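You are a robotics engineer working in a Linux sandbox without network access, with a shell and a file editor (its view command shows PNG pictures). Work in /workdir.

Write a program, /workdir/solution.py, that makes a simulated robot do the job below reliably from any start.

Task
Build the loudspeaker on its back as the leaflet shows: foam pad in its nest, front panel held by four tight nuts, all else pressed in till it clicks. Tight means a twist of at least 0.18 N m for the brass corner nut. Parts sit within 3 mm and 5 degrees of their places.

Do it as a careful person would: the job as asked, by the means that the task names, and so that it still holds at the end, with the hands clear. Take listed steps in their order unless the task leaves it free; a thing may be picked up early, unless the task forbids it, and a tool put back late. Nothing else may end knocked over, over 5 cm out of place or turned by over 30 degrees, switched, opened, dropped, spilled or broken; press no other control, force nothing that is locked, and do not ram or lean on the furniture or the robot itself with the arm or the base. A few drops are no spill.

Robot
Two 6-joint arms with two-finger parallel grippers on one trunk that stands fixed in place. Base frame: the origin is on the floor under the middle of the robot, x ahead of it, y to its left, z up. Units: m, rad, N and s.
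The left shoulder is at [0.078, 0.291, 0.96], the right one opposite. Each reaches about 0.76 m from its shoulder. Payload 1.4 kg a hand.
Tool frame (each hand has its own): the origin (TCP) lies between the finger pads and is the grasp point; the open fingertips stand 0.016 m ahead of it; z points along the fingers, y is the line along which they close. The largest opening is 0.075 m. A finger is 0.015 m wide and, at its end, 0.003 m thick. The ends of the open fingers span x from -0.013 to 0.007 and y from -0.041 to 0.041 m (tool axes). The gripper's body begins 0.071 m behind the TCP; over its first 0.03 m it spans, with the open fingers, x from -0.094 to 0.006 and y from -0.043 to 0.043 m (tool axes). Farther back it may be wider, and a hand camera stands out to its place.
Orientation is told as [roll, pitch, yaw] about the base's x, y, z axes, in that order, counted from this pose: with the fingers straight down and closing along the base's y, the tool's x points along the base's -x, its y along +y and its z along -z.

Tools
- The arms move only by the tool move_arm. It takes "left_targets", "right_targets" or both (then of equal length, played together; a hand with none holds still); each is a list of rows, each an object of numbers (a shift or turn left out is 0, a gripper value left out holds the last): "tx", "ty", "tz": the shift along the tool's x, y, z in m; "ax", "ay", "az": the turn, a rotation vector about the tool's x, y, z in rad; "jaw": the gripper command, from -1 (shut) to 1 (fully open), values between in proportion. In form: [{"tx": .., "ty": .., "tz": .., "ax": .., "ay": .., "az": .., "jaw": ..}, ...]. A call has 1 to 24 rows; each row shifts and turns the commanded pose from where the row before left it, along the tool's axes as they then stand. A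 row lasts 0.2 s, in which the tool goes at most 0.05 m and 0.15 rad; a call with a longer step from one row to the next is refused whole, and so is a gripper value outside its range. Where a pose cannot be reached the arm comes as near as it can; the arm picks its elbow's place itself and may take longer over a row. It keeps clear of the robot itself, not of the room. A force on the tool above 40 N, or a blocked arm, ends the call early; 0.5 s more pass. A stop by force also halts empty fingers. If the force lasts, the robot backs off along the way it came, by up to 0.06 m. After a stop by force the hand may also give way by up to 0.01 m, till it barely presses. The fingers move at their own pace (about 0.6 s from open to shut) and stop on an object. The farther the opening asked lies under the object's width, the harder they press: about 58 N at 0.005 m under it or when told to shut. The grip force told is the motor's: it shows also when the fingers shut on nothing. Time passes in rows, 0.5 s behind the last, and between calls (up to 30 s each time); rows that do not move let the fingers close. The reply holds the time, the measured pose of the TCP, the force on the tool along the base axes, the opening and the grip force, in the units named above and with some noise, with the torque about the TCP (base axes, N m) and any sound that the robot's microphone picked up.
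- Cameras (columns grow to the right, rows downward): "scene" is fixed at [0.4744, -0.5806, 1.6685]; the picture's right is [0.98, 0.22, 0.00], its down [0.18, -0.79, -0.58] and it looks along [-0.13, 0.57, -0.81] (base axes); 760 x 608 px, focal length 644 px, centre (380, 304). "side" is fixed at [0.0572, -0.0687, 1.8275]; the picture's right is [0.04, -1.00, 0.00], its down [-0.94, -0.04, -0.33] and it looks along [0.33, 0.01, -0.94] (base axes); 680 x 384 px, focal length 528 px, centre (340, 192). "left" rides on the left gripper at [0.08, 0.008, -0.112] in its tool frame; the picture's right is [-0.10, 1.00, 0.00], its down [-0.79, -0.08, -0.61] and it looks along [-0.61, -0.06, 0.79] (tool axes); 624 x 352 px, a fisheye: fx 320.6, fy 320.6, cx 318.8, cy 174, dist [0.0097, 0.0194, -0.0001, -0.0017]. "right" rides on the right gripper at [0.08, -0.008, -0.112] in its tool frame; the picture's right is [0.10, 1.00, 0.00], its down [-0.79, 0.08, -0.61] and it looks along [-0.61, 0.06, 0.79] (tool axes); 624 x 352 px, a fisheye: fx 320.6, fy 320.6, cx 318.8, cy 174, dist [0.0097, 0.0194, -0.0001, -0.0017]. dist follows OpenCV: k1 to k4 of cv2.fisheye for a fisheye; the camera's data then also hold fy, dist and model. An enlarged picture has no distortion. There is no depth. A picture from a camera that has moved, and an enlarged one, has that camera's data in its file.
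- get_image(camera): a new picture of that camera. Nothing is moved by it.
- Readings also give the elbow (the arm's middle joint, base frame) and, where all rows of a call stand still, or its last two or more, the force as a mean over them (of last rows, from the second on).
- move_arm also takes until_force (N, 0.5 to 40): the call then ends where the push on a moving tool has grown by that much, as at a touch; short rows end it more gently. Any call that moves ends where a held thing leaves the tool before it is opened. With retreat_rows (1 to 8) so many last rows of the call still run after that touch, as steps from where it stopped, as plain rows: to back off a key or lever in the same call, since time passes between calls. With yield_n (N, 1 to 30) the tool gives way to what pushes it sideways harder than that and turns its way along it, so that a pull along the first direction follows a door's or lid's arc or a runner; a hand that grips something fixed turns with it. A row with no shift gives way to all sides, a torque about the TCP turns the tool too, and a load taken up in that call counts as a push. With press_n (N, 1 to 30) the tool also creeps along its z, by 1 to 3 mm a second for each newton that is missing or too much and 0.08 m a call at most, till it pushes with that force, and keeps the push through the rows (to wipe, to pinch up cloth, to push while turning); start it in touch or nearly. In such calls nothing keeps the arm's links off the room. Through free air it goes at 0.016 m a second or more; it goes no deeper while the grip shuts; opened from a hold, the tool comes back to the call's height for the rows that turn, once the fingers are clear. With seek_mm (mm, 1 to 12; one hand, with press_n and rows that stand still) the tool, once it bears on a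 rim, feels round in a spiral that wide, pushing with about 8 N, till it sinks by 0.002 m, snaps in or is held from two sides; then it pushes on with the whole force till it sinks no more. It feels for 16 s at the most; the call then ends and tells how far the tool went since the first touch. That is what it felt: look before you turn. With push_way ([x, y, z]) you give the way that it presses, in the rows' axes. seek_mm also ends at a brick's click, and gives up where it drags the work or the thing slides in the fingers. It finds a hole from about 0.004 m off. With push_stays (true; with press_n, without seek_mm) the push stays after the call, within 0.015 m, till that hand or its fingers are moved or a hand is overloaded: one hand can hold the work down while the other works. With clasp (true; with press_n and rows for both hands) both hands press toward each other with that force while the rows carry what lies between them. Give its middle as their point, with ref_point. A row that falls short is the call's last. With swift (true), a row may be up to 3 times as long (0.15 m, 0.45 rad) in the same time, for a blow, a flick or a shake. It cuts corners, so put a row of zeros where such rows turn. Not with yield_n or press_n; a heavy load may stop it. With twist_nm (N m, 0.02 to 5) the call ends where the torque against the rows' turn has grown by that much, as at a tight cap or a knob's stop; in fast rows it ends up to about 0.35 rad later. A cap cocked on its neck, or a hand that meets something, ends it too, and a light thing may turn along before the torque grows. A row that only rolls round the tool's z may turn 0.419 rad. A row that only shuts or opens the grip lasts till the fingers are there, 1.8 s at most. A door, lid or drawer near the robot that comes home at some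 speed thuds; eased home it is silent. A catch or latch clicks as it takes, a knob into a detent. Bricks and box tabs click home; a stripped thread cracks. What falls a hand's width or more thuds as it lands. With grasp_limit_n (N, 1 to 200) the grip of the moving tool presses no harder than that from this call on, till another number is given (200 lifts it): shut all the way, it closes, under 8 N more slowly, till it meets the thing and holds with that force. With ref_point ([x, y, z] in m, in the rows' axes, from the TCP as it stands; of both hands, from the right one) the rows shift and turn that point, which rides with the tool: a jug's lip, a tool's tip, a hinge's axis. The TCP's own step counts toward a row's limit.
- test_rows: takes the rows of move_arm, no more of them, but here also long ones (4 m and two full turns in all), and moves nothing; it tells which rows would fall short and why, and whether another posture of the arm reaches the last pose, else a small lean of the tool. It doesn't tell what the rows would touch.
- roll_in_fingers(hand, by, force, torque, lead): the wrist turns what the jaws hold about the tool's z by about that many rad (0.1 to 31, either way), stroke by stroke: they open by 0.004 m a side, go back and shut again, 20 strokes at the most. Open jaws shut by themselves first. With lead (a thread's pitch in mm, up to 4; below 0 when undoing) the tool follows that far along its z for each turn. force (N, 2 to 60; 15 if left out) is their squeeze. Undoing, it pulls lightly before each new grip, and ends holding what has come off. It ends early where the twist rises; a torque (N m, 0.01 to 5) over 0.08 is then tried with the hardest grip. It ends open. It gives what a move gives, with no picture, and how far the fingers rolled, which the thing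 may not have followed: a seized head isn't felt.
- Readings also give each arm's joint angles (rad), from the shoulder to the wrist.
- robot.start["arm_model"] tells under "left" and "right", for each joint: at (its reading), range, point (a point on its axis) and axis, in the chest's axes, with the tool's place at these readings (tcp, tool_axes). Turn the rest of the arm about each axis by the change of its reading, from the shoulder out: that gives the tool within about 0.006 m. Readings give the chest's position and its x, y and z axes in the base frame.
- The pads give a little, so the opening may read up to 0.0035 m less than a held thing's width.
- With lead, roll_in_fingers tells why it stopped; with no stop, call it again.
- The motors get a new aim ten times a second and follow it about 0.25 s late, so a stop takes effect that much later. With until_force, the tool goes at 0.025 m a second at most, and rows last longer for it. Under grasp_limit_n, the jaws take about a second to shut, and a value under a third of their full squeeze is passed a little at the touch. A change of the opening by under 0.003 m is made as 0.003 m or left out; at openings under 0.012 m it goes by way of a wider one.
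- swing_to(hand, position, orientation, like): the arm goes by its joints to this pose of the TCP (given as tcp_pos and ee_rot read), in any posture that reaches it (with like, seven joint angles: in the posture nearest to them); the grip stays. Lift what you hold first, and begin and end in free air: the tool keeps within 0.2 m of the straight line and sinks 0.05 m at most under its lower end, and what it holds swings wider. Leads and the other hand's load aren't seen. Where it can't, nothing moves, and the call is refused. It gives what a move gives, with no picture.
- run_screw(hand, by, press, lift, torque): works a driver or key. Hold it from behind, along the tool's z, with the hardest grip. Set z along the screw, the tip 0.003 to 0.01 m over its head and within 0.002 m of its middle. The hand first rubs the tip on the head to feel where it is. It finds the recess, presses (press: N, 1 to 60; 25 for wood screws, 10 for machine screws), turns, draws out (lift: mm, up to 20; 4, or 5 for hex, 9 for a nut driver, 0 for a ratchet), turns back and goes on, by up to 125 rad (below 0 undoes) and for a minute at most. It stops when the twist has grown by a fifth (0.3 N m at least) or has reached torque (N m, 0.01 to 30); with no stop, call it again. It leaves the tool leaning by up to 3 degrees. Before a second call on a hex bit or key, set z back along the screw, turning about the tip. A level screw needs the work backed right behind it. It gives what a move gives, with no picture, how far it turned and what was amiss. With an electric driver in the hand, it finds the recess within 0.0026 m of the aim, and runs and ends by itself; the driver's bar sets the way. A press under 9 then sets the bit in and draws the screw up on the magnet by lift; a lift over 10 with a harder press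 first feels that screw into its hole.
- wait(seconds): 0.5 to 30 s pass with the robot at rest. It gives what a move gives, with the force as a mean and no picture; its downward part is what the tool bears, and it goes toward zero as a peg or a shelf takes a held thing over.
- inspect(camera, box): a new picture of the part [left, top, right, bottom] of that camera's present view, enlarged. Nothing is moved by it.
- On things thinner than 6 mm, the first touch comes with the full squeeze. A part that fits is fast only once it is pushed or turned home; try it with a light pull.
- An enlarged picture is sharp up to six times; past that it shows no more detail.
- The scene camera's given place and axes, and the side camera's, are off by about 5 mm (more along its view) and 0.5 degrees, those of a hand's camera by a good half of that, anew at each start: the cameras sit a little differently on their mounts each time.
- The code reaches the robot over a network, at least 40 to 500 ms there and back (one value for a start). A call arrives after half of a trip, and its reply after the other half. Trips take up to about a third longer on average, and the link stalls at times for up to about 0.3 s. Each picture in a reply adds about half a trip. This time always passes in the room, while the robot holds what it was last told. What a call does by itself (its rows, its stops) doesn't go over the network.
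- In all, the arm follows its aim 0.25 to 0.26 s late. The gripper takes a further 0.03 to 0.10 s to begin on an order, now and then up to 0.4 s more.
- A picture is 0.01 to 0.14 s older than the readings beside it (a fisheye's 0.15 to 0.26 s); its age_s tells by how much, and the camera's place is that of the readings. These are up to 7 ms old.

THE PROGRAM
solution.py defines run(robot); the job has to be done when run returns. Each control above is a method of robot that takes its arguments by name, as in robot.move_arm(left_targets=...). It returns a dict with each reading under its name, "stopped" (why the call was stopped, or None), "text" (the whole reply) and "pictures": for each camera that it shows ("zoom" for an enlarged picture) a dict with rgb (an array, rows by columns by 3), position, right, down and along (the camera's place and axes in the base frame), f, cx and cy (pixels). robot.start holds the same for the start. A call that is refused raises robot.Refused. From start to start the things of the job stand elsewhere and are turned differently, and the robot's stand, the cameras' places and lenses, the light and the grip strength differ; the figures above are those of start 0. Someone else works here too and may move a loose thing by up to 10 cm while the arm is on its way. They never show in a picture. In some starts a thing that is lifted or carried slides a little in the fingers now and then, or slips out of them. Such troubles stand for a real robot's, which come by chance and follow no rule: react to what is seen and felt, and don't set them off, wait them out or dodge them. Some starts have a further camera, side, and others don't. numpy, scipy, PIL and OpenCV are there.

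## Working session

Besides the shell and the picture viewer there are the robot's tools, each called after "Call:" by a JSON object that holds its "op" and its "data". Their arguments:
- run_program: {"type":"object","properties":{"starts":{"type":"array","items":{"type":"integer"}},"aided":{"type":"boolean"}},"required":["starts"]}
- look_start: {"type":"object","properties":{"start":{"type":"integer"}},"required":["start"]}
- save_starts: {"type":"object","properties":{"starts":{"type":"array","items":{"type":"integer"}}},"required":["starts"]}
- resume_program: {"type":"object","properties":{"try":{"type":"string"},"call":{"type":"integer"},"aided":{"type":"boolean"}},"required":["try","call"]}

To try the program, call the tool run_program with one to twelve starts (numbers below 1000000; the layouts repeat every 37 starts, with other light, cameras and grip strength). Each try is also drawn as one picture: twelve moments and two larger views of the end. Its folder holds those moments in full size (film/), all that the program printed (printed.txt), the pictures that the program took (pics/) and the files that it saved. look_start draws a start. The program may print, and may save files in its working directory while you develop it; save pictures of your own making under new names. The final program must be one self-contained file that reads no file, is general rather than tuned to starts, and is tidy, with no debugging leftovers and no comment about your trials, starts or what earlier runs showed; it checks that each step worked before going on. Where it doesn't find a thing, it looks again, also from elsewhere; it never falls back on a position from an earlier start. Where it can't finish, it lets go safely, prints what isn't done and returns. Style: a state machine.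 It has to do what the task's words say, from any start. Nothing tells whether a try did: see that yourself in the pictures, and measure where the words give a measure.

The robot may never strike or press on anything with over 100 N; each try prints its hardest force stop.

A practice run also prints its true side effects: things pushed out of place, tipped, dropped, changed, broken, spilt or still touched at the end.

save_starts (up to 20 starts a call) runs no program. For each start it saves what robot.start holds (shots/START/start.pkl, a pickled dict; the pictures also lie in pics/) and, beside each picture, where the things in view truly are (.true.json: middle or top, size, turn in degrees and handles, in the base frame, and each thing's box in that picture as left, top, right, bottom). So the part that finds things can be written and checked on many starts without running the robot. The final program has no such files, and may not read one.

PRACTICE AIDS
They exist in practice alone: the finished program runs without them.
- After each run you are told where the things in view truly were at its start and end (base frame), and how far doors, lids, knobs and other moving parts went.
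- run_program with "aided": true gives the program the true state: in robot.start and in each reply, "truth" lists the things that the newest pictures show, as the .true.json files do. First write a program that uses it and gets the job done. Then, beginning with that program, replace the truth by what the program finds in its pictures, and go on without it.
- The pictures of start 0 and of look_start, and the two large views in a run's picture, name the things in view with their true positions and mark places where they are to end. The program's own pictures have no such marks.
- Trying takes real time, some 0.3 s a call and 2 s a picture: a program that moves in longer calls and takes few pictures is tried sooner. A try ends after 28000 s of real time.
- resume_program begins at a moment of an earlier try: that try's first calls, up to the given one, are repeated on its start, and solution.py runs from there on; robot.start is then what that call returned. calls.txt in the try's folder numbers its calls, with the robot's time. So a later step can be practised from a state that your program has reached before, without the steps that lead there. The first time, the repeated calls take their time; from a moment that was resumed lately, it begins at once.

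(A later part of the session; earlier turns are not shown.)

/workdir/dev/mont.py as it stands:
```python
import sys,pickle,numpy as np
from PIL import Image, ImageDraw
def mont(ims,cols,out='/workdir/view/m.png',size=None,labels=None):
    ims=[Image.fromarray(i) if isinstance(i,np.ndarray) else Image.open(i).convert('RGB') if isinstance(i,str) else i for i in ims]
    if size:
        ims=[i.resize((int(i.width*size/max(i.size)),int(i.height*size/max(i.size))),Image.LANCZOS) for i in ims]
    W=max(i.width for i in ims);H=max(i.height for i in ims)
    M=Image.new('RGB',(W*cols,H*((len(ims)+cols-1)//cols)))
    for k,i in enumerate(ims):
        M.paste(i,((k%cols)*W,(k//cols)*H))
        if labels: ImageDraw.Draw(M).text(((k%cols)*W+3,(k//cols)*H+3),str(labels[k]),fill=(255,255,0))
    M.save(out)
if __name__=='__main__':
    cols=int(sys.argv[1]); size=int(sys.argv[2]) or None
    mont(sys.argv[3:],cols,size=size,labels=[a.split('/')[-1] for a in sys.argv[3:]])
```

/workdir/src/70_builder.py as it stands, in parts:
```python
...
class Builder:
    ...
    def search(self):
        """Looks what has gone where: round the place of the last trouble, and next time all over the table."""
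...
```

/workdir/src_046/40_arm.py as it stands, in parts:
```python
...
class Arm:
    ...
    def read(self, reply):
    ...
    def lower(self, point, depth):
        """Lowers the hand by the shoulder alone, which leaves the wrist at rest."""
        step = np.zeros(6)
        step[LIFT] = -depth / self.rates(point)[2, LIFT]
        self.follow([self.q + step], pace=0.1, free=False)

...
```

Call:
{"op": "run_program", "data": {"starts": [93,100,111,112,115,116,117,118,119,120,123,124], "aided": true}}

```text
start 93: the program ran to its end; ended at 2012 s after 1071 calls; force stops 0; side effects: none; picture: runs/047_start93/film.png
truly, at the start (base frame, m): yellow foam pad middle [0.451, 0.219, 0.784], turned -90.0 degrees; cream front panel middle [0.376, 0.072, 0.789], turned -90.0 degrees; green crossover board middle [0.303, 0.266, 0.785], turned -161.0 degrees; blue capacitor middle [0.406, 0.267, 0.779], turned -112.0 degrees; brass corner nut middle [0.271, -0.236, 0.776], turned -90.0 degrees; brass corner nut middle [0.271, -0.294, 0.776], turned -90.0 degrees; brass corner nut middle [0.269, -0.327, 0.776], turned 171.0 degrees; brass corner nut middle [0.271, -0.41, 0.776], turned -90.0 degrees; woofer middle [0.456, -0.266, 0.803], turned -90.0 degrees; silver trim ring middle [0.456, -0.406, 0.775], turned -90.0 degrees; tweeter middle [0.342, -0.468, 0.786], turned 2.0 degrees; grey port tube middle [0.429, -0.507, 0.778], turned -46.0 degrees; grey port tube middle [0.363, -0.406, 0.784], turned -71.0 degrees; speaker cabinet middle [0.376, -0.106, 0.823], turned -90.0 degrees; speaker work board middle [0.376, -0.106, 0.773], turned -90.0 degrees; loudspeaker leaflet middle [0.628, -0.2, 0.893], turned -90.0 degrees
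truly, at the end (base frame, m): yellow foam pad middle [0.33, -0.102, 0.794], turned -93.0 degrees; cream front panel middle [0.375, -0.103, 0.86], turned -93.0 degrees; green crossover board middle [0.427, -0.105, 0.795], turned -92.0 degrees; blue capacitor middle [0.427, -0.124, 0.801], turned 103.0 degrees; brass corner nut middle [0.276, -0.155, 0.87], turned 90.0 degrees; brass corner nut middle [0.475, -0.05, 0.87], turned 149.0 degrees; brass corner nut middle [0.281, -0.041, 0.87], turned 56.0 degrees; brass corner nut middle [0.47, -0.164, 0.87], turned -81.0 degrees; woofer middle [0.339, -0.101, 0.856], turned 148.0 degrees; silver trim ring middle [0.339, -0.101, 0.873], turned -62.0 degrees; tweeter middle [0.445, -0.106, 0.865], turned 60.0 degrees; grey port tube middle [0.414, -0.061, 0.855], turned -129.0 degrees; grey port tube middle [0.41, -0.149, 0.855], turned -131.0 degrees; lighter trigger middle [0.516, 0.555, 0.788], slid to -0.0 (shut 0.0, open 0.003); candle lighter middle [0.513, 0.541, 0.772], turned -100.0 degrees; coffee pot middle [0.57, -0.513, 0.805], turned 90.0 degrees
truly, parts that move: lighter trigger slides from 0 (shut) to 3 (open) mm: -0 at the start, -0 to -0 on the way, -0 at the end
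left: [] t 2012 cpu 183 mem 259 nut:search

start 100: the program ran to its end; ended at 2330 s after 1246 calls; force stops 0; side effects: none; picture: runs/047_start100/film.png
truly, at the start (base frame, m): yellow foam pad middle [0.551, 0.269, 0.784], turned -90.0 degrees; cream front panel middle [0.476, 0.122, 0.789], turned -90.0 degrees; green crossover board middle [0.343, 0.317, 0.785], turned 66.0 degrees; blue capacitor middle [0.55, 0.321, 0.779], turned -142.0 degrees; brass corner nut middle [0.339, -0.154, 0.776], turned -163.0 degrees; brass corner nut middle [0.358, -0.246, 0.776], turned 166.0 degrees; brass corner nut middle [0.371, -0.302, 0.776], turned -90.0 degrees; brass corner nut middle [0.371, -0.36, 0.776], turned -90.0 degrees; woofer middle [0.556, -0.216, 0.803], turned -90.0 degrees; silver trim ring middle [0.556, -0.356, 0.775], turned -90.0 degrees; tweeter middle [0.407, -0.203, 0.786], turned -2.0 degrees; grey port tube middle [0.388, -0.414, 0.784], turned -162.0 degrees; grey port tube middle [0.332, -0.39, 0.784], turned 166.0 degrees; speaker cabinet middle [0.476, -0.056, 0.823], turned -90.0 degrees; speaker work board middle [0.476, -0.056, 0.773], turned -90.0 degrees
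truly, at the end (base frame, m): yellow foam pad middle [0.428, -0.061, 0.794], turned -97.0 degrees; cream front panel middle [0.473, -0.068, 0.86], turned -97.0 degrees; green crossover board middle [0.525, -0.074, 0.795], turned -96.0 degrees; blue capacitor middle [0.523, -0.093, 0.801], turned 154.0 degrees; brass corner nut middle [0.371, -0.113, 0.87], turned 22.0 degrees; brass corner nut middle [0.576, -0.023, 0.87], turned 175.0 degrees; brass corner nut middle [0.384, 0.0, 0.87], turned -59.0 degrees; brass corner nut middle [0.563, -0.136, 0.87], turned 4.0 degrees; woofer middle [0.438, -0.063, 0.856], turned -66.0 degrees; silver trim ring middle [0.438, -0.063, 0.873], turned -21.0 degrees; tweeter middle [0.543, -0.076, 0.865], turned -7.0 degrees; grey port tube middle [0.505, -0.116, 0.855], turned 64.0 degrees; grey port tube middle [0.515, -0.028, 0.855], turned -139.0 degrees
truly, parts that move: lighter trigger slides from 0 (shut) to 3 (open) mm: -0 at the start, -0 to -0 on the way, -0 at the end; music box lid turns from 0 (shut) to 100 (open) degrees: -0 at the start, -0 to -0 on the way, -0 at the end
left: [] t 2330 cpu 183 mem 213 nut:PICK:Stopped nut:search nut:PICK:Lost nut:search

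start 111: the program ran to its end; ended at 2179 s after 1128 calls; force stops 0; side effects: none; picture: runs/047_start111/film.png
truly, at the start (base frame, m): yellow foam pad middle [0.551, 0.369, 0.784], turned -90.0 degrees; cream front panel middle [0.476, 0.222, 0.789], turned -90.0 degrees; green crossover board middle [0.337, 0.389, 0.785], turned -90.0 degrees; blue capacitor middle [0.326, 0.311, 0.779], turned 12.0 degrees; brass corner nut middle [0.371, -0.086, 0.776], turned -90.0 degrees; brass corner nut middle [0.344, -0.112, 0.776], turned -170.0 degrees; brass corner nut middle [0.371, -0.202, 0.776], turned -90.0 degrees; brass corner nut middle [0.371, -0.26, 0.776], turned -90.0 degrees; woofer middle [0.556, -0.116, 0.803], turned -90.0 degrees; silver trim ring middle [0.556, -0.256, 0.775], turned -90.0 degrees; tweeter middle [0.375, -0.319, 0.786], turned -124.0 degrees; grey port tube middle [0.424, -0.206, 0.785], turned -145.0 degrees; grey port tube middle [0.431, -0.047, 0.785], turned 86.0 degrees; speaker cabinet middle [0.476, 0.044, 0.823], turned -90.0 degrees; speaker work board middle [0.476, 0.044, 0.773], turned -90.0 degrees
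truly, at the end (base frame, m): yellow foam pad middle [0.432, 0.034, 0.794], turned -94.0 degrees; cream front panel middle [0.477, 0.032, 0.86], turned -94.0 degrees; green crossover board middle [0.529, 0.029, 0.795], turned -94.0 degrees; blue capacitor middle [0.528, 0.01, 0.801], turned 27.0 degrees; brass corner nut middle [0.377, -0.019, 0.87], turned 49.0 degrees; brass corner nut middle [0.578, 0.083, 0.87], turned 74.0 degrees; brass corner nut middle [0.384, 0.095, 0.87], turned -53.0 degrees; brass corner nut middle [0.571, -0.031, 0.87], turned -59.0 degrees; woofer middle [0.441, 0.035, 0.856], turned -64.0 degrees; silver trim ring middle [0.441, 0.035, 0.873], turned -50.0 degrees; tweeter middle [0.547, 0.028, 0.865], turned 52.0 degrees; grey port tube middle [0.517, 0.074, 0.855], turned -87.0 degrees; grey port tube middle [0.511, -0.014, 0.855], turned -163.0 degrees
truly, parts that move: lighter trigger slides from 0 (shut) to 3 (open) mm: -0 at the start, -0 to -0 on the way, -0 at the end; music box lid turns from 0 (shut) to 100 (open) degrees: -0 at the start, -0 to -0 on the way, -0 at the end
left: [] t 2179 cpu 177 mem 214

start 112: the program ran to its end; ended at 2447 s after 1322 calls; force stops 0; side effects: none; picture: runs/047_start112/film.png
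truly, at the start (base frame, m): yellow foam pad middle [0.551, 0.319, 0.784], turned -90.0 degrees; cream front panel middle [0.476, 0.172, 0.789], turned -90.0 degrees; green crossover board middle [0.336, 0.333, 0.785], turned 135.0 degrees; blue capacitor middle [0.332, 0.016, 0.779], turned -28.0 degrees; brass corner nut middle [0.347, -0.105, 0.776], turned -114.0 degrees; brass corner nut middle [0.342, -0.17, 0.776], turned 35.0 degrees; brass corner nut middle [0.344, -0.25, 0.776], turned 167.0 degrees; brass corner nut middle [0.371, -0.31, 0.776], turned -90.0 degrees; woofer middle [0.556, -0.166, 0.803], turned -90.0 degrees; silver trim ring middle [0.556, -0.306, 0.775], turned -90.0 degrees; tweeter middle [0.409, -0.137, 0.786], turned -5.0 degrees; grey port tube middle [0.44, -0.324, 0.784], turned -126.0 degrees; grey port tube middle [0.413, -0.23, 0.784], turned 163.0 degrees; speaker cabinet middle [0.476, -0.006, 0.823], turned -90.0 degrees; speaker work board middle [0.476, -0.006, 0.773], turned -90.0 degrees
truly, at the end (base frame, m): yellow foam pad middle [0.431, -0.008, 0.794], turned -92.0 degrees; cream front panel middle [0.477, -0.01, 0.86], turned -92.0 degrees; green crossover board middle [0.529, -0.011, 0.795], turned -93.0 degrees; blue capacitor middle [0.528, -0.03, 0.801], turned 34.0 degrees; brass corner nut middle [0.378, -0.062, 0.87], turned 86.0 degrees; brass corner nut middle [0.576, 0.044, 0.87], turned 31.0 degrees; brass corner nut middle [0.383, 0.052, 0.87], turned 45.0 degrees; brass corner nut middle [0.572, -0.07, 0.87], turned 52.0 degrees; woofer middle [0.441, -0.008, 0.856], turned -62.0 degrees; silver trim ring middle [0.441, -0.008, 0.873], turned -47.0 degrees; tweeter middle [0.546, -0.012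, 0.864], turned -7.0 degrees; grey port tube middle [0.515, 0.033, 0.855], turned -114.0 degrees; grey port tube middle [0.512, -0.055, 0.855], turned -97.0 degrees
truly, parts that move: lighter trigger slides from 0 (shut) to 3 (open) mm: -0 at the start, -0 to -0 on the way, -0 at the end
left: [] t 2447 cpu 189 mem 240 capacitor:PICK:Stopped capacitor:search nut:INSERT:Stopped nut:search

start 115: the program ran to its end; ended at 2442 s after 1252 calls; force stops 0; side effects: none; picture: runs/047_start115/film.png
truly, at the start (base frame, m): yellow foam pad middle [0.401, 0.369, 0.784], turned -90.0 degrees; cream front panel middle [0.326, 0.222, 0.789], turned -90.0 degrees; green crossover board middle [0.225, 0.429, 0.785], turned 121.0 degrees; blue capacitor middle [0.189, 0.121, 0.779], turned 63.0 degrees; brass corner nut middle [0.221, -0.086, 0.776], turned -90.0 degrees; brass corner nut middle [0.221, -0.144, 0.776], turned -90.0 degrees; brass corner nut middle [0.221, -0.202, 0.776], turned -90.0 degrees; brass corner nut middle [0.221, -0.26, 0.776], turned -90.0 degrees; woofer middle [0.406, -0.116, 0.803], turned -90.0 degrees; silver trim ring middle [0.406, -0.256, 0.775], turned -90.0 degrees; tweeter middle [0.283, -0.287, 0.786], turned 172.0 degrees; grey port tube middle [0.312, -0.106, 0.785], turned -93.0 degrees; grey port tube middle [0.247, -0.06, 0.785], turned 174.0 degrees; speaker cabinet middle [0.326, 0.044, 0.823], turned -90.0 degrees; speaker work board middle [0.326, 0.044, 0.773], turned -90.0 degrees; loudspeaker leaflet middle [0.578, -0.05, 0.893], turned -90.0 degrees
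truly, at the end (base frame, m): yellow foam pad middle [0.291, 0.04, 0.794], turned -88.0 degrees; cream front panel middle [0.337, 0.043, 0.86], turned -89.0 degrees; green crossover board middle [0.39, 0.043, 0.795], turned -89.0 degrees; blue capacitor middle [0.39, 0.024, 0.801], turned 173.0 degrees; brass corner nut middle [0.242, -0.017, 0.87], turned -171.0 degrees; brass corner nut middle [0.433, 0.101, 0.87], turned 107.0 degrees; brass corner nut middle [0.24, 0.097, 0.87], turned 172.0 degrees; brass corner nut middle [0.436, -0.013, 0.87], turned -14.0 degrees; woofer middle [0.301, 0.042, 0.856], turned -59.0 degrees; silver trim ring middle [0.301, 0.042, 0.873], turned -31.0 degrees; tweeter middle [0.407, 0.044, 0.865], turned -176.0 degrees; grey port tube middle [0.375, 0.0, 0.855], turned -112.0 degrees; grey port tube middle [0.373, 0.088, 0.855], turned -161.0 degrees; lighter trigger middle [0.465, 0.706, 0.788], slid to -0.0 (shut 0.0, open 0.003); coffee pot middle [0.52, -0.363, 0.805], turned 90.0 degrees; music box lid middle [0.518, -0.73, 0.84], turned to -0.0 degrees (shut 0.0, open 100.0)
truly, parts that move: lighter trigger slides from 0 (shut) to 3 (open) mm: -0 at the start, -0 to -0 on the way, -0 at the end; music box lid turns from 0 (shut) to 100 (open) degrees: -0 at the start, -0 to -0 on the way, -0 at the end; coffee mill crank turns from 0 (shut) to 360 (open) degrees: 0 at the start, 0 to 0 on the way, 0 at the end
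left: [] t 2442 cpu 279 mem 385 capacitor:noway capacitor:noway capacitor:noway capacitor:noway tube:SLIDE:OutOfReach tweeter:INSERT:Stopped

start 116: the program ran to its end; ended at 2611 s after 1131 calls; force stops 0; side effects: none; picture: runs/047_start116/film.png
truly, at the start (base frame, m): yellow foam pad middle [0.494, 0.39, 0.784], turned 8.0 degrees; cream front panel middle [0.426, 0.222, 0.789], turned -90.0 degrees; green crossover board middle [0.339, 0.415, 0.785], turned -143.0 degrees; blue capacitor middle [0.326, 0.347, 0.779], turned -39.0 degrees; brass corner nut middle [0.321, -0.086, 0.776], turned -90.0 degrees; brass corner nut middle [0.321, -0.144, 0.776], turned -90.0 degrees; brass corner nut middle [0.321, -0.202, 0.776], turned -90.0 degrees; brass corner nut middle [0.321, -0.26, 0.776], turned -90.0 degrees; woofer middle [0.506, -0.116, 0.803], turned -90.0 degrees; silver trim ring middle [0.506, -0.256, 0.775], turned -90.0 degrees; tweeter middle [0.37, -0.277, 0.786], turned 49.0 degrees; grey port tube middle [0.386, -0.063, 0.785], turned 124.0 degrees; grey port tube middle [0.287, -0.321, 0.785], turned -63.0 degrees; speaker cabinet middle [0.426, 0.044, 0.823], turned -90.0 degrees; speaker work board middle [0.426, 0.044, 0.773], turned -90.0 degrees
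truly, at the end (base frame, m): yellow foam pad middle [0.376, 0.043, 0.794], turned 91.0 degrees; cream front panel middle [0.421, 0.046, 0.86], turned -89.0 degrees; green crossover board middle [0.473, 0.046, 0.795], turned -89.0 degrees; blue capacitor middle [0.473, 0.027, 0.801], turned 60.0 degrees; brass corner nut middle [0.325, -0.015, 0.87], turned 121.0 degrees; brass corner nut middle [0.516, 0.104, 0.87], turned 85.0 degrees; brass corner nut middle [0.322, 0.099, 0.87], turned -41.0 degrees; brass corner nut middle [0.519, -0.01, 0.87], turned -58.0 degrees; woofer middle [0.385, 0.045, 0.856], turned 166.0 degrees; silver trim ring middle [0.385, 0.045, 0.873], turned -44.0 degrees; tweeter middle [0.491, 0.047, 0.865], turned 79.0 degrees; grey port tube middle [0.459, 0.003, 0.855], turned -96.0 degrees; grey port tube middle [0.456, 0.091, 0.855], turned 38.0 degrees
truly, parts that move: lighter trigger slides from 0 (shut) to 3 (open) mm: -0 at the start, -0 to -0 on the way, -0 at the end; music box lid turns from 0 (shut) to 100 (open) degrees: -0 at the start, -0 to -0 on the way, -0 at the end
left: [] t 2611 cpu 167 mem 214 panel:INSERT:Trouble

start 117: the program ran to its end; ended at 2285 s after 1221 calls; force stops 0; side effects: none; picture: runs/047_start117/film.png
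truly, at the start (base frame, m): yellow foam pad middle [0.551, 0.319, 0.784], turned -90.0 degrees; cream front panel middle [0.476, 0.172, 0.789], turned -90.0 degrees; green crossover board middle [0.357, 0.318, 0.785], turned -87.0 degrees; blue capacitor middle [0.659, 0.359, 0.768], turned -31.0 degrees; brass corner nut middle [0.371, -0.136, 0.776], turned -90.0 degrees; brass corner nut middle [0.36, -0.195, 0.776], turned -54.0 degrees; brass corner nut middle [0.371, -0.252, 0.776], turned -90.0 degrees; brass corner nut middle [0.371, -0.279, 0.776], turned -120.0 degrees; woofer middle [0.556, -0.166, 0.803], turned -90.0 degrees; silver trim ring middle [0.556, -0.306, 0.775], turned -90.0 degrees; tweeter middle [0.429, -0.181, 0.786], turned -113.0 degrees; grey port tube middle [0.329, 0.074, 0.785], turned 83.0 degrees; grey port tube middle [0.438, -0.365, 0.785], turned -64.0 degrees; speaker cabinet middle [0.476, -0.006, 0.823], turned -90.0 degrees; speaker work board middle [0.476, -0.006, 0.773], turned -90.0 degrees
truly, at the end (base frame, m): yellow foam pad middle [0.428, -0.003, 0.794], turned -90.0 degrees; cream front panel middle [0.474, -0.003, 0.86], turned -90.0 degrees; green crossover board middle [0.526, -0.004, 0.795], turned -90.0 degrees; blue capacitor middle [0.526, -0.023, 0.801], turned -111.0 degrees; brass corner nut middle [0.377, -0.06, 0.87], turned -92.0 degrees; brass corner nut middle [0.572, 0.053, 0.87], turned -59.0 degrees; brass corner nut middle [0.378, 0.054, 0.87], turned -69.0 degrees; brass corner nut middle [0.571, -0.061, 0.87], turned 37.0 degrees; woofer middle [0.438, -0.002, 0.856], turned -60.0 degrees; silver trim ring middle [0.438, -0.002, 0.873], turned -46.0 degrees; tweeter middle [0.544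, -0.003, 0.865], turned -44.0 degrees; grey port tube middle [0.511, -0.047, 0.855], turned -110.0 degrees; grey port tube middle [0.511, 0.041, 0.855], turned -143.0 degrees
truly, parts that move: lighter trigger slides from 0 (shut) to 3 (open) mm: -0 at the start, -0 to -0 on the way, -0 at the end
left: [] t 2285 cpu 182 mem 219 tweeter:INSERT:Stopped tweeter:search ring:PICK:Stopped ring:search

start 118: the program ran to its end; ended at 2172 s after 1145 calls; force stops 0; side effects: none; picture: runs/047_start118/film.png
truly, at the start (base frame, m): yellow foam pad middle [0.495, 0.252, 0.784], turned 155.0 degrees; cream front panel middle [0.426, 0.072, 0.789], turned -90.0 degrees; green crossover board middle [0.308, 0.266, 0.785], turned 139.0 degrees; blue capacitor middle [0.397, 0.221, 0.779], turned 168.0 degrees; brass corner nut middle [0.321, -0.236, 0.776], turned -90.0 degrees; brass corner nut middle [0.321, -0.294, 0.776], turned -90.0 degrees; brass corner nut middle [0.321, -0.352, 0.776], turned -90.0 degrees; brass corner nut middle [0.321, -0.41, 0.776], turned -90.0 degrees; woofer middle [0.506, -0.266, 0.803], turned -90.0 degrees; silver trim ring middle [0.506, -0.406, 0.775], turned -90.0 degrees; tweeter middle [0.398, -0.246, 0.786], turned -90.0 degrees; grey port tube middle [0.514, -0.48, 0.785], turned -19.0 degrees; grey port tube middle [0.395, -0.461, 0.785], turned 3.0 degrees; speaker cabinet middle [0.426, -0.106, 0.823], turned -90.0 degrees; speaker work board middle [0.426, -0.106, 0.773], turned -90.0 degrees; loudspeaker leaflet middle [0.688, -0.185, 0.893], turned -89.0 degrees
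truly, at the end (base frame, m): yellow foam pad middle [0.382, -0.1, 0.794], turned 88.0 degrees; cream front panel middle [0.428, -0.103, 0.86], turned -93.0 degrees; green crossover board middle [0.48, -0.105, 0.795], turned -93.0 degrees; blue capacitor middle [0.479, -0.124, 0.801], turned -93.0 degrees; brass corner nut middle [0.329, -0.156, 0.87], turned -109.0 degrees; brass corner nut middle [0.528, -0.05, 0.87], turned -24.0 degrees; brass corner nut middle [0.334, -0.042, 0.87], turned 108.0 degrees; brass corner nut middle [0.523, -0.164, 0.87], turned 148.0 degrees; woofer middle [0.392, -0.101, 0.856], turned -63.0 degrees; silver trim ring middle [0.392, -0.101, 0.873], turned -68.0 degrees; tweeter middle [0.498, -0.106, 0.865], turned -93.0 degrees; grey port tube middle [0.467, -0.06, 0.855], turned -144.0 degrees; grey port tube middle [0.463, -0.148, 0.855], turned -115.0 degrees; lighter trigger middle [0.566, 0.555, 0.788], slid to -0.0 (shut 0.0, open 0.003); candle lighter middle [0.563, 0.541, 0.772], turned -100.0 degrees
truly, parts that move: lighter trigger slides from 0 (shut) to 3 (open) mm: -0 at the start, -0 to -0 on the way, -0 at the end; music box lid turns from 0 (shut) to 100 (open) degrees: -0 at the start, -0 to -0 on the way, -0 at the end; coffee mill crank turns from 0 (shut) to 360 (open) degrees: 0 at the start, 0 to 0 on the way, 0 at the end
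left: [] t 2172 cpu 180 mem 233 capacitor:SET_DOWN:Stopped capacitor:search

start 119: the program ran to its end; ended at 2152 s after 1030 calls; force stops 0; side effects: none; picture: runs/047_start119/film.png
truly, at the start (base frame, m): yellow foam pad middle [0.501, 0.419, 0.784], turned -90.0 degrees; cream front panel middle [0.426, 0.272, 0.789], turned -90.0 degrees; green crossover board middle [0.304, 0.428, 0.785], turned 158.0 degrees; blue capacitor middle [0.398, 0.459, 0.779], turned -73.0 degrees; brass corner nut middle [0.321, -0.036, 0.776], turned -90.0 degrees; brass corner nut middle [0.321, -0.094, 0.776], turned -90.0 degrees; brass corner nut middle [0.321, -0.152, 0.776], turned -90.0 degrees; brass corner nut middle [0.292, -0.211, 0.776], turned -135.0 degrees; woofer middle [0.506, -0.066, 0.803], turned -90.0 degrees; silver trim ring middle [0.506, -0.206, 0.775], turned -90.0 degrees; tweeter middle [0.461, -0.284, 0.786], turned 11.0 degrees; grey port tube middle [0.392, -0.243, 0.785], turned -91.0 degrees; grey port tube middle [0.355, -0.075, 0.785], turned 96.0 degrees; speaker cabinet middle [0.426, 0.094, 0.823], turned -90.0 degrees; speaker work board middle [0.426, 0.094, 0.773], turned -90.0 degrees
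truly, at the end (base frame, m): yellow foam pad middle [0.381, 0.097, 0.794], turned -90.0 degrees; cream front panel middle [0.426, 0.096, 0.86], turned -90.0 degrees; green crossover board middle [0.478, 0.095, 0.795], turned -90.0 degrees; blue capacitor middle [0.478, 0.076, 0.801], turned 60.0 degrees; brass corner nut middle [0.329, 0.038, 0.87], turned -94.0 degrees; brass corner nut middle [0.523, 0.152, 0.87], turned -71.0 degrees; brass corner nut middle [0.329, 0.152, 0.87], turned -94.0 degrees; brass corner nut middle [0.523, 0.038, 0.87], turned -106.0 degrees; woofer middle [0.39, 0.096, 0.856], turned -61.0 degrees; silver trim ring middle [0.39, 0.096, 0.873], turned -45.0 degrees; tweeter middle [0.496, 0.096, 0.865], turned 56.0 degrees; grey port tube middle [0.463, 0.14, 0.855], turned -157.0 degrees; grey port tube middle [0.462, 0.052, 0.855], turned -53.0 degrees
truly, parts that move: lighter trigger slides from 0 (shut) to 3 (open) mm: -0 at the start, -0 to -0 on the way, -0 at the end; music box lid turns from 0 (shut) to 100 (open) degrees: -0 at the start, -0 to -0 on the way, -0 at the end
left: [] t 2152 cpu 163 mem 217

start 120: the program ran to its end; ended at 2393 s after 1337 calls; force stops 0; side effects: none; picture: runs/047_start120/film.png
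truly, at the start (base frame, m): yellow foam pad middle [0.551, 0.369, 0.784], turned -90.0 degrees; cream front panel middle [0.476, 0.222, 0.789], turned -90.0 degrees; green crossover board middle [0.328, 0.405, 0.785], turned -125.0 degrees; blue capacitor middle [0.425, 0.412, 0.779], turned -42.0 degrees; brass corner nut middle [0.371, -0.086, 0.776], turned -90.0 degrees; brass corner nut middle [0.371, -0.144, 0.776], turned -90.0 degrees; brass corner nut middle [0.371, -0.202, 0.776], turned -90.0 degrees; brass corner nut middle [0.371, -0.26, 0.776], turned -90.0 degrees; woofer middle [0.556, -0.116, 0.803], turned -90.0 degrees; silver trim ring middle [0.556, -0.256, 0.775], turned -90.0 degrees; tweeter middle [0.366, -0.305, 0.786], turned 125.0 degrees; grey port tube middle [0.404, -0.144, 0.785], turned -117.0 degrees; grey port tube middle [0.58, -0.323, 0.785], turned -3.0 degrees; speaker cabinet middle [0.476, 0.044, 0.823], turned -90.0 degrees; speaker work board middle [0.476, 0.044, 0.773], turned -90.0 degrees
truly, at the end (base frame, m): yellow foam pad middle [0.427, 0.042, 0.794], turned -88.0 degrees; cream front panel middle [0.471, 0.044, 0.86], turned -89.0 degrees; green crossover board middle [0.524, 0.046, 0.795], turned -88.0 degrees; blue capacitor middle [0.524, 0.027, 0.801], turned 44.0 degrees; brass corner nut middle [0.376, -0.016, 0.87], turned -88.0 degrees; brass corner nut middle [0.567, 0.104, 0.87], turned -102.0 degrees; brass corner nut middle [0.373, 0.098, 0.87], turned -47.0 degrees; brass corner nut middle [0.57, -0.01, 0.87], turned 62.0 degrees; woofer middle [0.435, 0.044, 0.856], turned -59.0 degrees; silver trim ring middle [0.435, 0.044, 0.873], turned -44.0 degrees; tweeter middle [0.541, 0.046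, 0.865], turned 171.0 degrees; grey port tube middle [0.509, 0.001, 0.855], turned -159.0 degrees; grey port tube middle [0.507, 0.089, 0.855], turned 162.0 degrees
truly, parts that move: lighter trigger slides from 0 (shut) to 3 (open) mm: -0 at the start, -0 to -0 on the way, -0 at the end; music box lid turns from 0 (shut) to 100 (open) degrees: -0 at the start, -0 to -0 on the way, -0 at the end; coffee mill crank turns from 0 (shut) to 360 (open) degrees: 0 at the start, 0 to 0 on the way, 0 at the end
left: [] t 2393 cpu 185 mem 214 tube:INSERT:Trouble tube:INSERT:Trouble tube:INSERT:Trouble tube:search

start 123: the program ran to its end; ended at 2206 s after 1149 calls; force stops 0; side effects: none; picture: runs/047_start123/film.png
truly, at the start (base frame, m): yellow foam pad middle [0.601, 0.369, 0.784], turned -90.0 degrees; cream front panel middle [0.526, 0.222, 0.789], turned -90.0 degrees; green crossover board middle [0.444, 0.422, 0.785], turned 114.0 degrees; blue capacitor middle [0.496, 0.413, 0.779], turned -19.0 degrees; brass corner nut middle [0.421, -0.086, 0.776], turned -90.0 degrees; brass corner nut middle [0.421, -0.144, 0.776], turned -90.0 degrees; brass corner nut middle [0.421, -0.202, 0.776], turned -90.0 degrees; brass corner nut middle [0.394, -0.251, 0.776], turned -7.0 degrees; woofer middle [0.606, -0.116, 0.803], turned -90.0 degrees; silver trim ring middle [0.606, -0.256, 0.775], turned -90.0 degrees; tweeter middle [0.469, -0.065, 0.786], turned -67.0 degrees; grey port tube middle [0.499, -0.271, 0.785], turned -4.0 degrees; grey port tube middle [0.484, -0.371, 0.773], turned -172.0 degrees; speaker cabinet middle [0.526, 0.044, 0.823], turned -90.0 degrees; speaker work board middle [0.526, 0.044, 0.773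], turned -90.0 degrees
truly, at the end (base frame, m): yellow foam pad middle [0.482, 0.039, 0.794], turned -89.0 degrees; cream front panel middle [0.528, 0.038, 0.86], turned -89.0 degrees; green crossover board middle [0.58, 0.04, 0.795], turned -89.0 degrees; blue capacitor middle [0.581, 0.021, 0.801], turned 29.0 degrees; brass corner nut middle [0.432, -0.02, 0.87], turned -25.0 degrees; brass corner nut middle [0.624, 0.097, 0.87], turned -105.0 degrees; brass corner nut middle [0.43, 0.094, 0.87], turned -47.0 degrees; brass corner nut middle [0.626, -0.017, 0.87], turned -1.0 degrees; woofer middle [0.492, 0.038, 0.856], turned -59.0 degrees; silver trim ring middle [0.492, 0.038, 0.873], turned -59.0 degrees; tweeter middle [0.598, 0.04, 0.865], turned -110.0 degrees; grey port tube middle [0.566, -0.005, 0.855], turned 129.0 degrees; grey port tube middle [0.564, 0.083, 0.855], turned -127.0 degrees
truly, parts that move: lighter trigger slides from 0 (shut) to 3 (open) mm: -0 at the start, -0 to -0 on the way, -0 at the end; music box lid turns from 0 (shut) to 100 (open) degrees: -0 at the start, -0 to -0 on the way, -0 at the end
left: [] t 2206 cpu 163 mem 211

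start 124: the program ran to its end; ended at 2293 s after 1206 calls; force stops 0; side effects: none; picture: runs/047_start124/film.png
truly, at the start (base frame, m): yellow foam pad middle [0.501, 0.319, 0.784], turned -90.0 degrees; cream front panel middle [0.426, 0.172, 0.789], turned -90.0 degrees; green crossover board middle [0.277, 0.331, 0.785], turned 135.0 degrees; blue capacitor middle [0.488, 0.368, 0.779], turned 177.0 degrees; brass corner nut middle [0.305, -0.102, 0.776], turned 32.0 degrees; brass corner nut middle [0.321, -0.194, 0.776], turned -90.0 degrees; brass corner nut middle [0.321, -0.252, 0.776], turned -90.0 degrees; brass corner nut middle [0.321, -0.31, 0.776], turned -90.0 degrees; woofer middle [0.506, -0.166, 0.803], turned -90.0 degrees; silver trim ring middle [0.506, -0.306, 0.775], turned -90.0 degrees; tweeter middle [0.282, -0.398, 0.781], turned -27.0 degrees; grey port tube middle [0.508, -0.399, 0.78], turned -90.0 degrees; grey port tube middle [0.418, -0.416, 0.773], turned -129.0 degrees; speaker cabinet middle [0.426, -0.006, 0.823], turned -90.0 degrees; speaker work board middle [0.426, -0.006, 0.773], turned -90.0 degrees; loudspeaker leaflet middle [0.678, -0.1, 0.893], turned -90.0 degrees
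truly, at the end (base frame, m): yellow foam pad middle [0.381, -0.008, 0.794], turned -93.0 degrees; cream front panel middle [0.427, -0.01, 0.86], turned -93.0 degrees; green crossover board middle [0.479, -0.013, 0.795], turned -93.0 degrees; blue capacitor middle [0.478, -0.032, 0.801], turned 56.0 degrees; brass corner nut middle [0.328, -0.062, 0.87], turned -110.0 degrees; brass corner nut middle [0.527, 0.042, 0.87], turned -61.0 degrees; brass corner nut middle [0.334, 0.052, 0.87], turned -49.0 degrees; brass corner nut middle [0.521, -0.072, 0.87], turned -61.0 degrees; woofer middle [0.391, -0.008, 0.856], turned -64.0 degrees; silver trim ring middle [0.391, -0.008, 0.873], turned -18.0 degrees; tweeter middle [0.497, -0.014, 0.865], turned 174.0 degrees; grey port tube middle [0.461, -0.056, 0.855], turned -55.0 degrees; grey port tube middle [0.466, 0.032, 0.855], turned -25.0 degrees
truly, parts that move: lighter trigger slides from 0 (shut) to 3 (open) mm: -0 at the start, -0 to -0 on the way, -0 at the end; coffee mill crank turns from 0 (shut) to 360 (open) degrees: 0 at the start, 0 to 0 on the way, 0 at the end
left: [] t 2293 cpu 188 mem 220 nut:SCREW:Trouble nut:RECOVER:Stopped nut:SCREW:Stopped
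```

```bash
cd /workdir; cp -r src src_047
cat > dev/tq <<'E'
#!/usr/bin/env python3
"""final twist per nut: tq RUN"""
import sys,re,glob
for d in sorted(glob.glob('/workdir/runs/%s_start*'%sys.argv[1])):
    out=[]
    for m in re.finditer(r'^TIGHTEN nut c(\d+).*\n((?: .*\n)*)(?=(\w+))',open(d+'/log.txt').read(),re.M):
        T=re.findall(r'tighten (\S+?)/.* Mz (\S+)',m[2]); at=re.search(r'at \[\S+ \S+ (\S+)\]',m[2])
        out.append('%s:%s>%s'%(at and at[1],' '.join(t[2:5] for _,t in T[-4:]),m[3][:3].lower()))
    print(d.split('start')[1],' | '.join(out))
E
chmod +x dev/tq; dev/tq 047; dev/pk 047 tube | grep ^120
```

```text
100 99.5:.46>loo | 99.5:.35 .40 .37 .46>loo | 99.5:.17 .09 .40 .44>loo | 99.5:.46>loo
111 99.5:.27 .36 .40 .44>loo | 99.5:.35 .37 .39 .43>loo | 99.5:.46>loo | 99.5:.26 .14 .02 .42>loo
112 99.5:.22 .08 .26 .44>loo | 99.5:.44>loo | 99.5:.15 .02 .35 .47>loo | 99.5:.54>loo
115 99.5:.40 .42>loo | 99.5:.36 .37 .40 .50>loo | 99.5:.44>loo | 99.5:.40 .43>loo
116 99.5:.45>loo | 99.5:.39 .45>loo | 99.5:.16 .08 .34 .42>loo | 99.5:.20 .09 .10 .42>loo
117 99.5:.17 .34 .40 .45>loo | 99.5:.35 .36 .45>loo | 99.5:.37 .45>loo | 99.5:.02 .43>loo
118 99.5:.10 .33 .41 .47>loo | 99.5:.29 .16 .01 .47>loo | 99.5:.52>loo | 99.5:.26 .12 .00 .46>loo
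119 99.5:.25 .14 .01 .51>loo | 99.5:.41 .44>loo | 99.5:.48>loo | 99.5:.28 .37 .40 .50>loo
120 99.5:.10 .39 .41 .47>loo | 99.5:.27 .35 .40 .45>loo | 99.5:.23 .13 .05 .48>loo | 100.5:.31 .36 .40 .44>loo
123 99.5:.39 .52>loo | 99.5:.36 .39 .41 .46>loo | 99.5:.45>loo | 99.5:.31 .40 .44>loo
124 99.5:.46>loo | 99.5:.30 .43>loo | 99.5:.22 .06 .20 .50>loo | 103.5:.06 .12 .11 .05>scr | 99.5:.04 .17 .44>loo
93 99.5:.38 .43>loo | 99.5:.38 .39 .44>loo | 99.5:.50>loo | 99.5:.43>loo
120 tub c942 46/43/1 .63(2.5 0.8 0.7) .38(-11.3 -10.8 -8.4) rubs 0 
120 tub c992 166/-41/7 .61(0.9 -1.6 -2.5) .56(-0.3 1.6 -1.5) .42(0.7 -0.5 -2.2) .43(-0.8 0.2 -2.0) .39(1.1 -0.4 -3.2) .42(-1.2 0.9 -2.2) .39(-0.5 1.0 -2.7) .36(0.3 -1.2 -3.1) .33(-0.4 0.0 -3.1) .42(3.2 -0.5 -4.4) .40(-0.2 -0.4 -3.5) .39(-0.1 1.0 -3.1) .33(-1.8 -0.3 -3.8) .39(0.8 -0.6 -3.8) rubs 0  Trouble('the tube does not go in')
120 tub c1033 166/-39/3 .48(2.5 -1.9 4.2) .42(-2.3 2.5 5.8) .44(0.6 1.3 5.3) .46(-1.9 0.4 5.6) .47(-0.5 0.3 5.4) .46(-0.4 -1.0 5.5) .46(0.1 0.3 5.2) .47(0.1 -1.2 5.3) .45(-0.9 -0.5 5.2) .44(3.8 -0.5 4.6) .43(0.5 2.5 4.8) .42(-0.6 1.6 4.9) .43(0.9 -1.0 4.7) .41(-1.2 0.0 4.7) rubs 0  Trouble('the tube does not go in')
120 tub c1071 167/-37/1 .40(0.1 -0.4 1.6) .38(-0.3 0.2 1.3) .32(1.6 2.3 1.2) .36(-1.6 -2.1 1.0) .31(1.0 0.1 0.5) .29(-0.6 -0.8 0.0) .25(0.5 -0.4 -0.4) .28(0.6 -0.8 -0.7) .19(-0.6 3.6 -1.0) .15(0.8 0.8 -1.2) .10(-0.6 -0.1 -1.7) .14(-0.7 0.8 -2.3) .13(0.7 0.4 -2.6) .13(-0.8 -0.2 -3.1) rubs 0  Trouble('the tube does not go in')
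120 tub c1154 166/-34/2 .47(-0.2 -0.5 -5.6) rubs 0 
```

```bash
cd /workdir; grep -il crack runs/04*/log.txt; grep -ho "heard: .*" runs/047*/log.txt | cut -c1-40 | sort | uniq -c; n=$(grep -n "^INSERT tube c992" runs/047_start120/log.txt | cut -d: -f1); dev/sl 047_start120 $((n-12)) $((n+10)) | cut -c1-900; grep -n "held" runs/047_start120/log.txt | awk -F: -v n=$n '$1>n' | head -8 | cut -c1-140; grep "landed" runs/047_start120/log.txt | tail -44 | awk '{printf "%s ",$NF}'
```

```text
      1 heard: pop
     85 heard: snap
      1 heard: thud | stopped in row 1 (right ha
      1 heard: thud | stopped in row 6 (left han
p15(-2.1 1.2 35.9) 
CHECK c977 
LOOK c977 see r-119/-10/0 .49 t87 e(-1.9 -0.3 -1.2) t86#195 
PLAN c981 plan tube right 9.5 final -1/48/15 166/-40/0 G [5.7 0.0 42.3] open [52.0 52.0] 
PICK c981 see r-2/48/15 .55 t87 e(-1.2 0.5 -0.4) t86#196 trim 0/48/16 [0.9 -1.1 1.6] -> [0.4 0.1 1.5] 2 calls jaw 0 -> 29.3 see r0/48/16 .75 t86 e(-1.1 2.5 0.5) t86#197 
INSERT c992 held.88 e(0.2 -1.0 3.1) t1#198 cab.69(-0.2 0.3 -0.1) held.87 e(0.2 -0.4 2.4) t1#200 cab.69(0.1 -0.2 -0.4) peck 166/-41/7 [2.7 -3.1 27.6] lag [1.7 21.6 18.4 -2.1 3.6 2.0] cab.67(1.1 -0.8 -0.3) landed 0.61 off [0.86 -1.64 -2.5] tilt 2.1 Fz 1.8 #203 peck 167/-40/6 [1.2 0.5 28.2] lag [1.2 24.5 19.5 1.1 12.9 0.7] cab.68(0.3 0.0 -0.8) landed 0.56 off [-0.26 1.62 -1.5] tilt 1.2 Fz 1.2 #205 
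742:   held 0.88 [-0.3 -0.1 -0.1 -0.6 -3.2 -0.9] w 29.3 err [0.2 -1.0 3.1] y161 t1 #198
744:   held 0.87 [-0.1 0.2 0.0 0.2 0.2 0.1] w 29.3 err [0.2 -0.4 2.4] y161 t1 #200
793:   held 0.36 [4.2 0.1 -2.0 -29.3 25.0 -21.7] w 27.3 err [-10.5 0.5 1.9] y138 t27 #230
795:   held 0.43 [3.2 0.1 -3.6 -20.2 4.7 -15.7] w 27.3 err [-11.0 0.6 -2.9] y138 t28 #232
844:   held 0.32 [-0.6 0.7 2.7 -4.3 -3.9 -3.4] w 27.0 err [-15.4 4.1 1.1] y139 t36 #262
846:   held 0.31 [-0.1 0.1 0.0 -2.5 -1.6 -2.0] w 27.0 err [-13.7 2.1 1.2] y138 t36 #264
895:   held 0.17 [0.0 0.0 0.0 0.0 0.0 0.0] w 27.0 err [-3.0 -4.9 15.4] y-142 t134 #294
913:   held 0.89 [-0.2 0.2 0.3 -0.9 1.0 -0.6] w 28.7 err [-1.0 0.6 1.9] y159 t1 #300
#191 #203 #205 #207 #209 #211 #213 #215 #217 #219 #221 #223 #225 #227 #229 #235 #237 #239 #241 #243 #245 #247 #249 #251 #253 #255 #257 #259 #261 #267 #269 #271 #273 #275 #277 #279 #281 #283 #285 #287 #289 #291 #293 #305 
```

```bash
cd /workdir; d=runs/047_start120; python3 dev/mont.py 4 300 $d/my200* $d/my205* $d/my217* $d/my229* $d/my230* $d/my262* $d/my191* $d/my195*; grep -B3 -A3 "heard: pop" runs/047*/log.txt | cut -c1-200; n=$(grep -n "^INSERT tube c942" runs/047_start120/log.txt | cut -d: -f1); dev/sl 047_start120 $((n-8)) $((n+30)) | cut -c1-900
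```

```text
runs/047_start112/log.txt-   push 15 [-3.1 -0.0 -4.7] [-0.7 -0.2 15.2]
runs/047_start112/log.txt-      ! 1148 heard: snap
runs/047_start112/log.txt-   push 21 [-3.4 -0.5 -6.9] [-0.5 -1.7 21.8]
runs/047_start112/log.txt:      ! 1149 heard: pop
runs/047_start112/log.txt-      ! 1151 heard: snap
runs/047_start112/log.txt-   jaw 66 -> 65.8
runs/047_start112/log.txt-CHECK tweeter c1152 t2162 u177 r3642
see r90/-10/0 .54 t86 e(-1.8 0.8 -0.4) t86#181 
PLAN c933 plan tube right 5.0 final -90/-36/-0 46/50/0 G [-7.9 0.0 43.2] open [52.0 52.0] 
PICK c933 see r-90/-36/-0 .61 t86 e(1.3 1.4 -1.1) t86#182 trim -90/-36/-0 [1.0 -0.0 0.3] -> [1.0 -0.0 0.3] 0 calls jaw 0 -> 27.0 see r-90/-36/-0 .76 t86 e(0.9 1.6 -1.2) t86#183 
INSERT c942 held.75 e(-0.4 1.7 0.8) t8#184 cab.71(-0.2 0.3 -0.6) held.68 e(0.9 0.6 0.6) t1#186 cab.75(-0.5 0.7 0.2) peck 46/43/1 [1.7 -0.9 29.7] lag [3.0 37.6 1.7 15.9 10.6 -0.9] cab.76(0.3 -1.0 -0.8) landed 0.63 off [2.45 0.81 0.7] tilt 0.5 Fz 3.3 #189 peck 46/42/1 [-1.9 -2.9 21.2] lag [3.0 20.1 -0.5 18.8 9.5 -1.8] cab.75(0.2 -0.5 -0.2) landed 0.38 off [-11.29 -10.79 -8.4] tilt 1.3 Fz 0.2 #191 in [-0.6 -2.0 12.3] jaw 52 -> 51.9 
CHECK c958 cab.72(-0.2 0.4 0.1) see l74/-10/-1 .68 t0 e(-0.8 0.1 2.9) t0#193 
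PRESS c963 see l-149/0/-0 .53 t0 e(-0.4 0.6 2.8) t0#194 trim -150/1/1 [0.7 1.1 4.8] -> [1.2 -0.2 5.3] 3 calls p4(-0.8 0.4 39.6) p9(-0.7 0.8 38.2) p15(-2.1 1.2 35.9) 
CHECK c977 
LOOK c977 see r-119/-10/0 .49 t87 e(-1.9 -0.3 -1.2) t86#195 
PLAN c981 plan tube right 9.5 final -1/48/15 166/-40/0 G [5.7 0.0 42.3] open [52.0 52.0] 
PICK c981 see r-2/48/15 .55 t87 e(-1.2 0.5 -0.4) t86#196 trim 0/48/16 [0.9 -1.1 1.6] -> [0.4 0.1 1.5] 2 calls 
```

View /workdir/view/m.png

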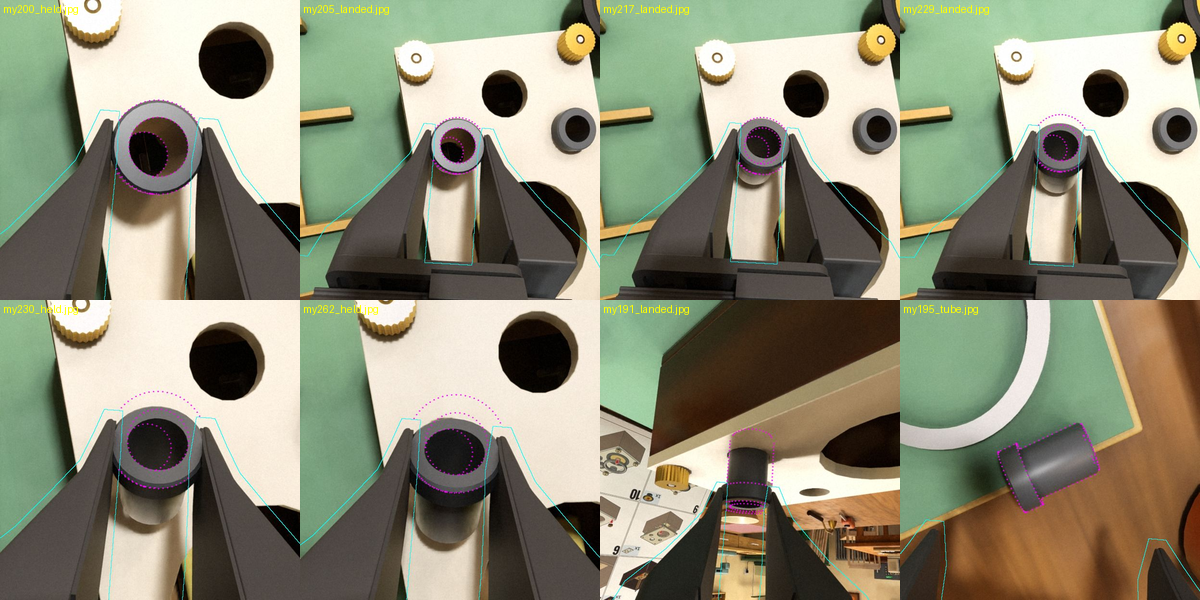

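```bash
cd /workdir; sed -n '/^class Trouble/,$p' src/40_arm.py; grep -c "heard: pop" runs/04*/log.txt | grep -v ":0"; grep -B12 -A3 "heard: pop" runs/047*/log.txt | cut -c26-150
```

```text
runs/041_start11/log.txt:1
runs/046_start94/log.txt:1
runs/047_start112/log.txt:1
-   trim -77/-13/0 [-0.2 1.5 3.2] -> [0.4 0.0 2.8] 2 calls
-   lower [-0.2 1.5 15.1]
-   rub [0.1 -1.0 15.1] d0.5 -> [0.6 -1.7 13.5] Fz 2.6
-   rub [-0.8 1.2 13.5] d0.4 -> [0.4 -1.8 13.7] Fz -0.2
-   rub [-0.2 0.2 13.7] d0.8 -> [-0.6 0.3 11.2] Fz -0.7
-   in [-0.6 0.3 11.2]
-   in [-0.3 0.2 -0.8]
-   push 4 [-0.8 0.6 -2.0] [-0.4 -1.2  3.1]
-   push 9 [-2.2 0.5 -3.5] [-0.9 -1.  10.3]
-   push 15 [-3.1 -0.0 -4.7] [-0.7 -0.2 15.2]
-      ! 1148 heard: snap
-   push 21 [-3.4 -0.5 -6.9] [-0.5 -1.7 21.8]
:      ! 1149 heard: pop
-      ! 1151 heard: snap
-   jaw 66 -> 65.8
-CHECK tweeter c1152 t2162 u177 r3642
```

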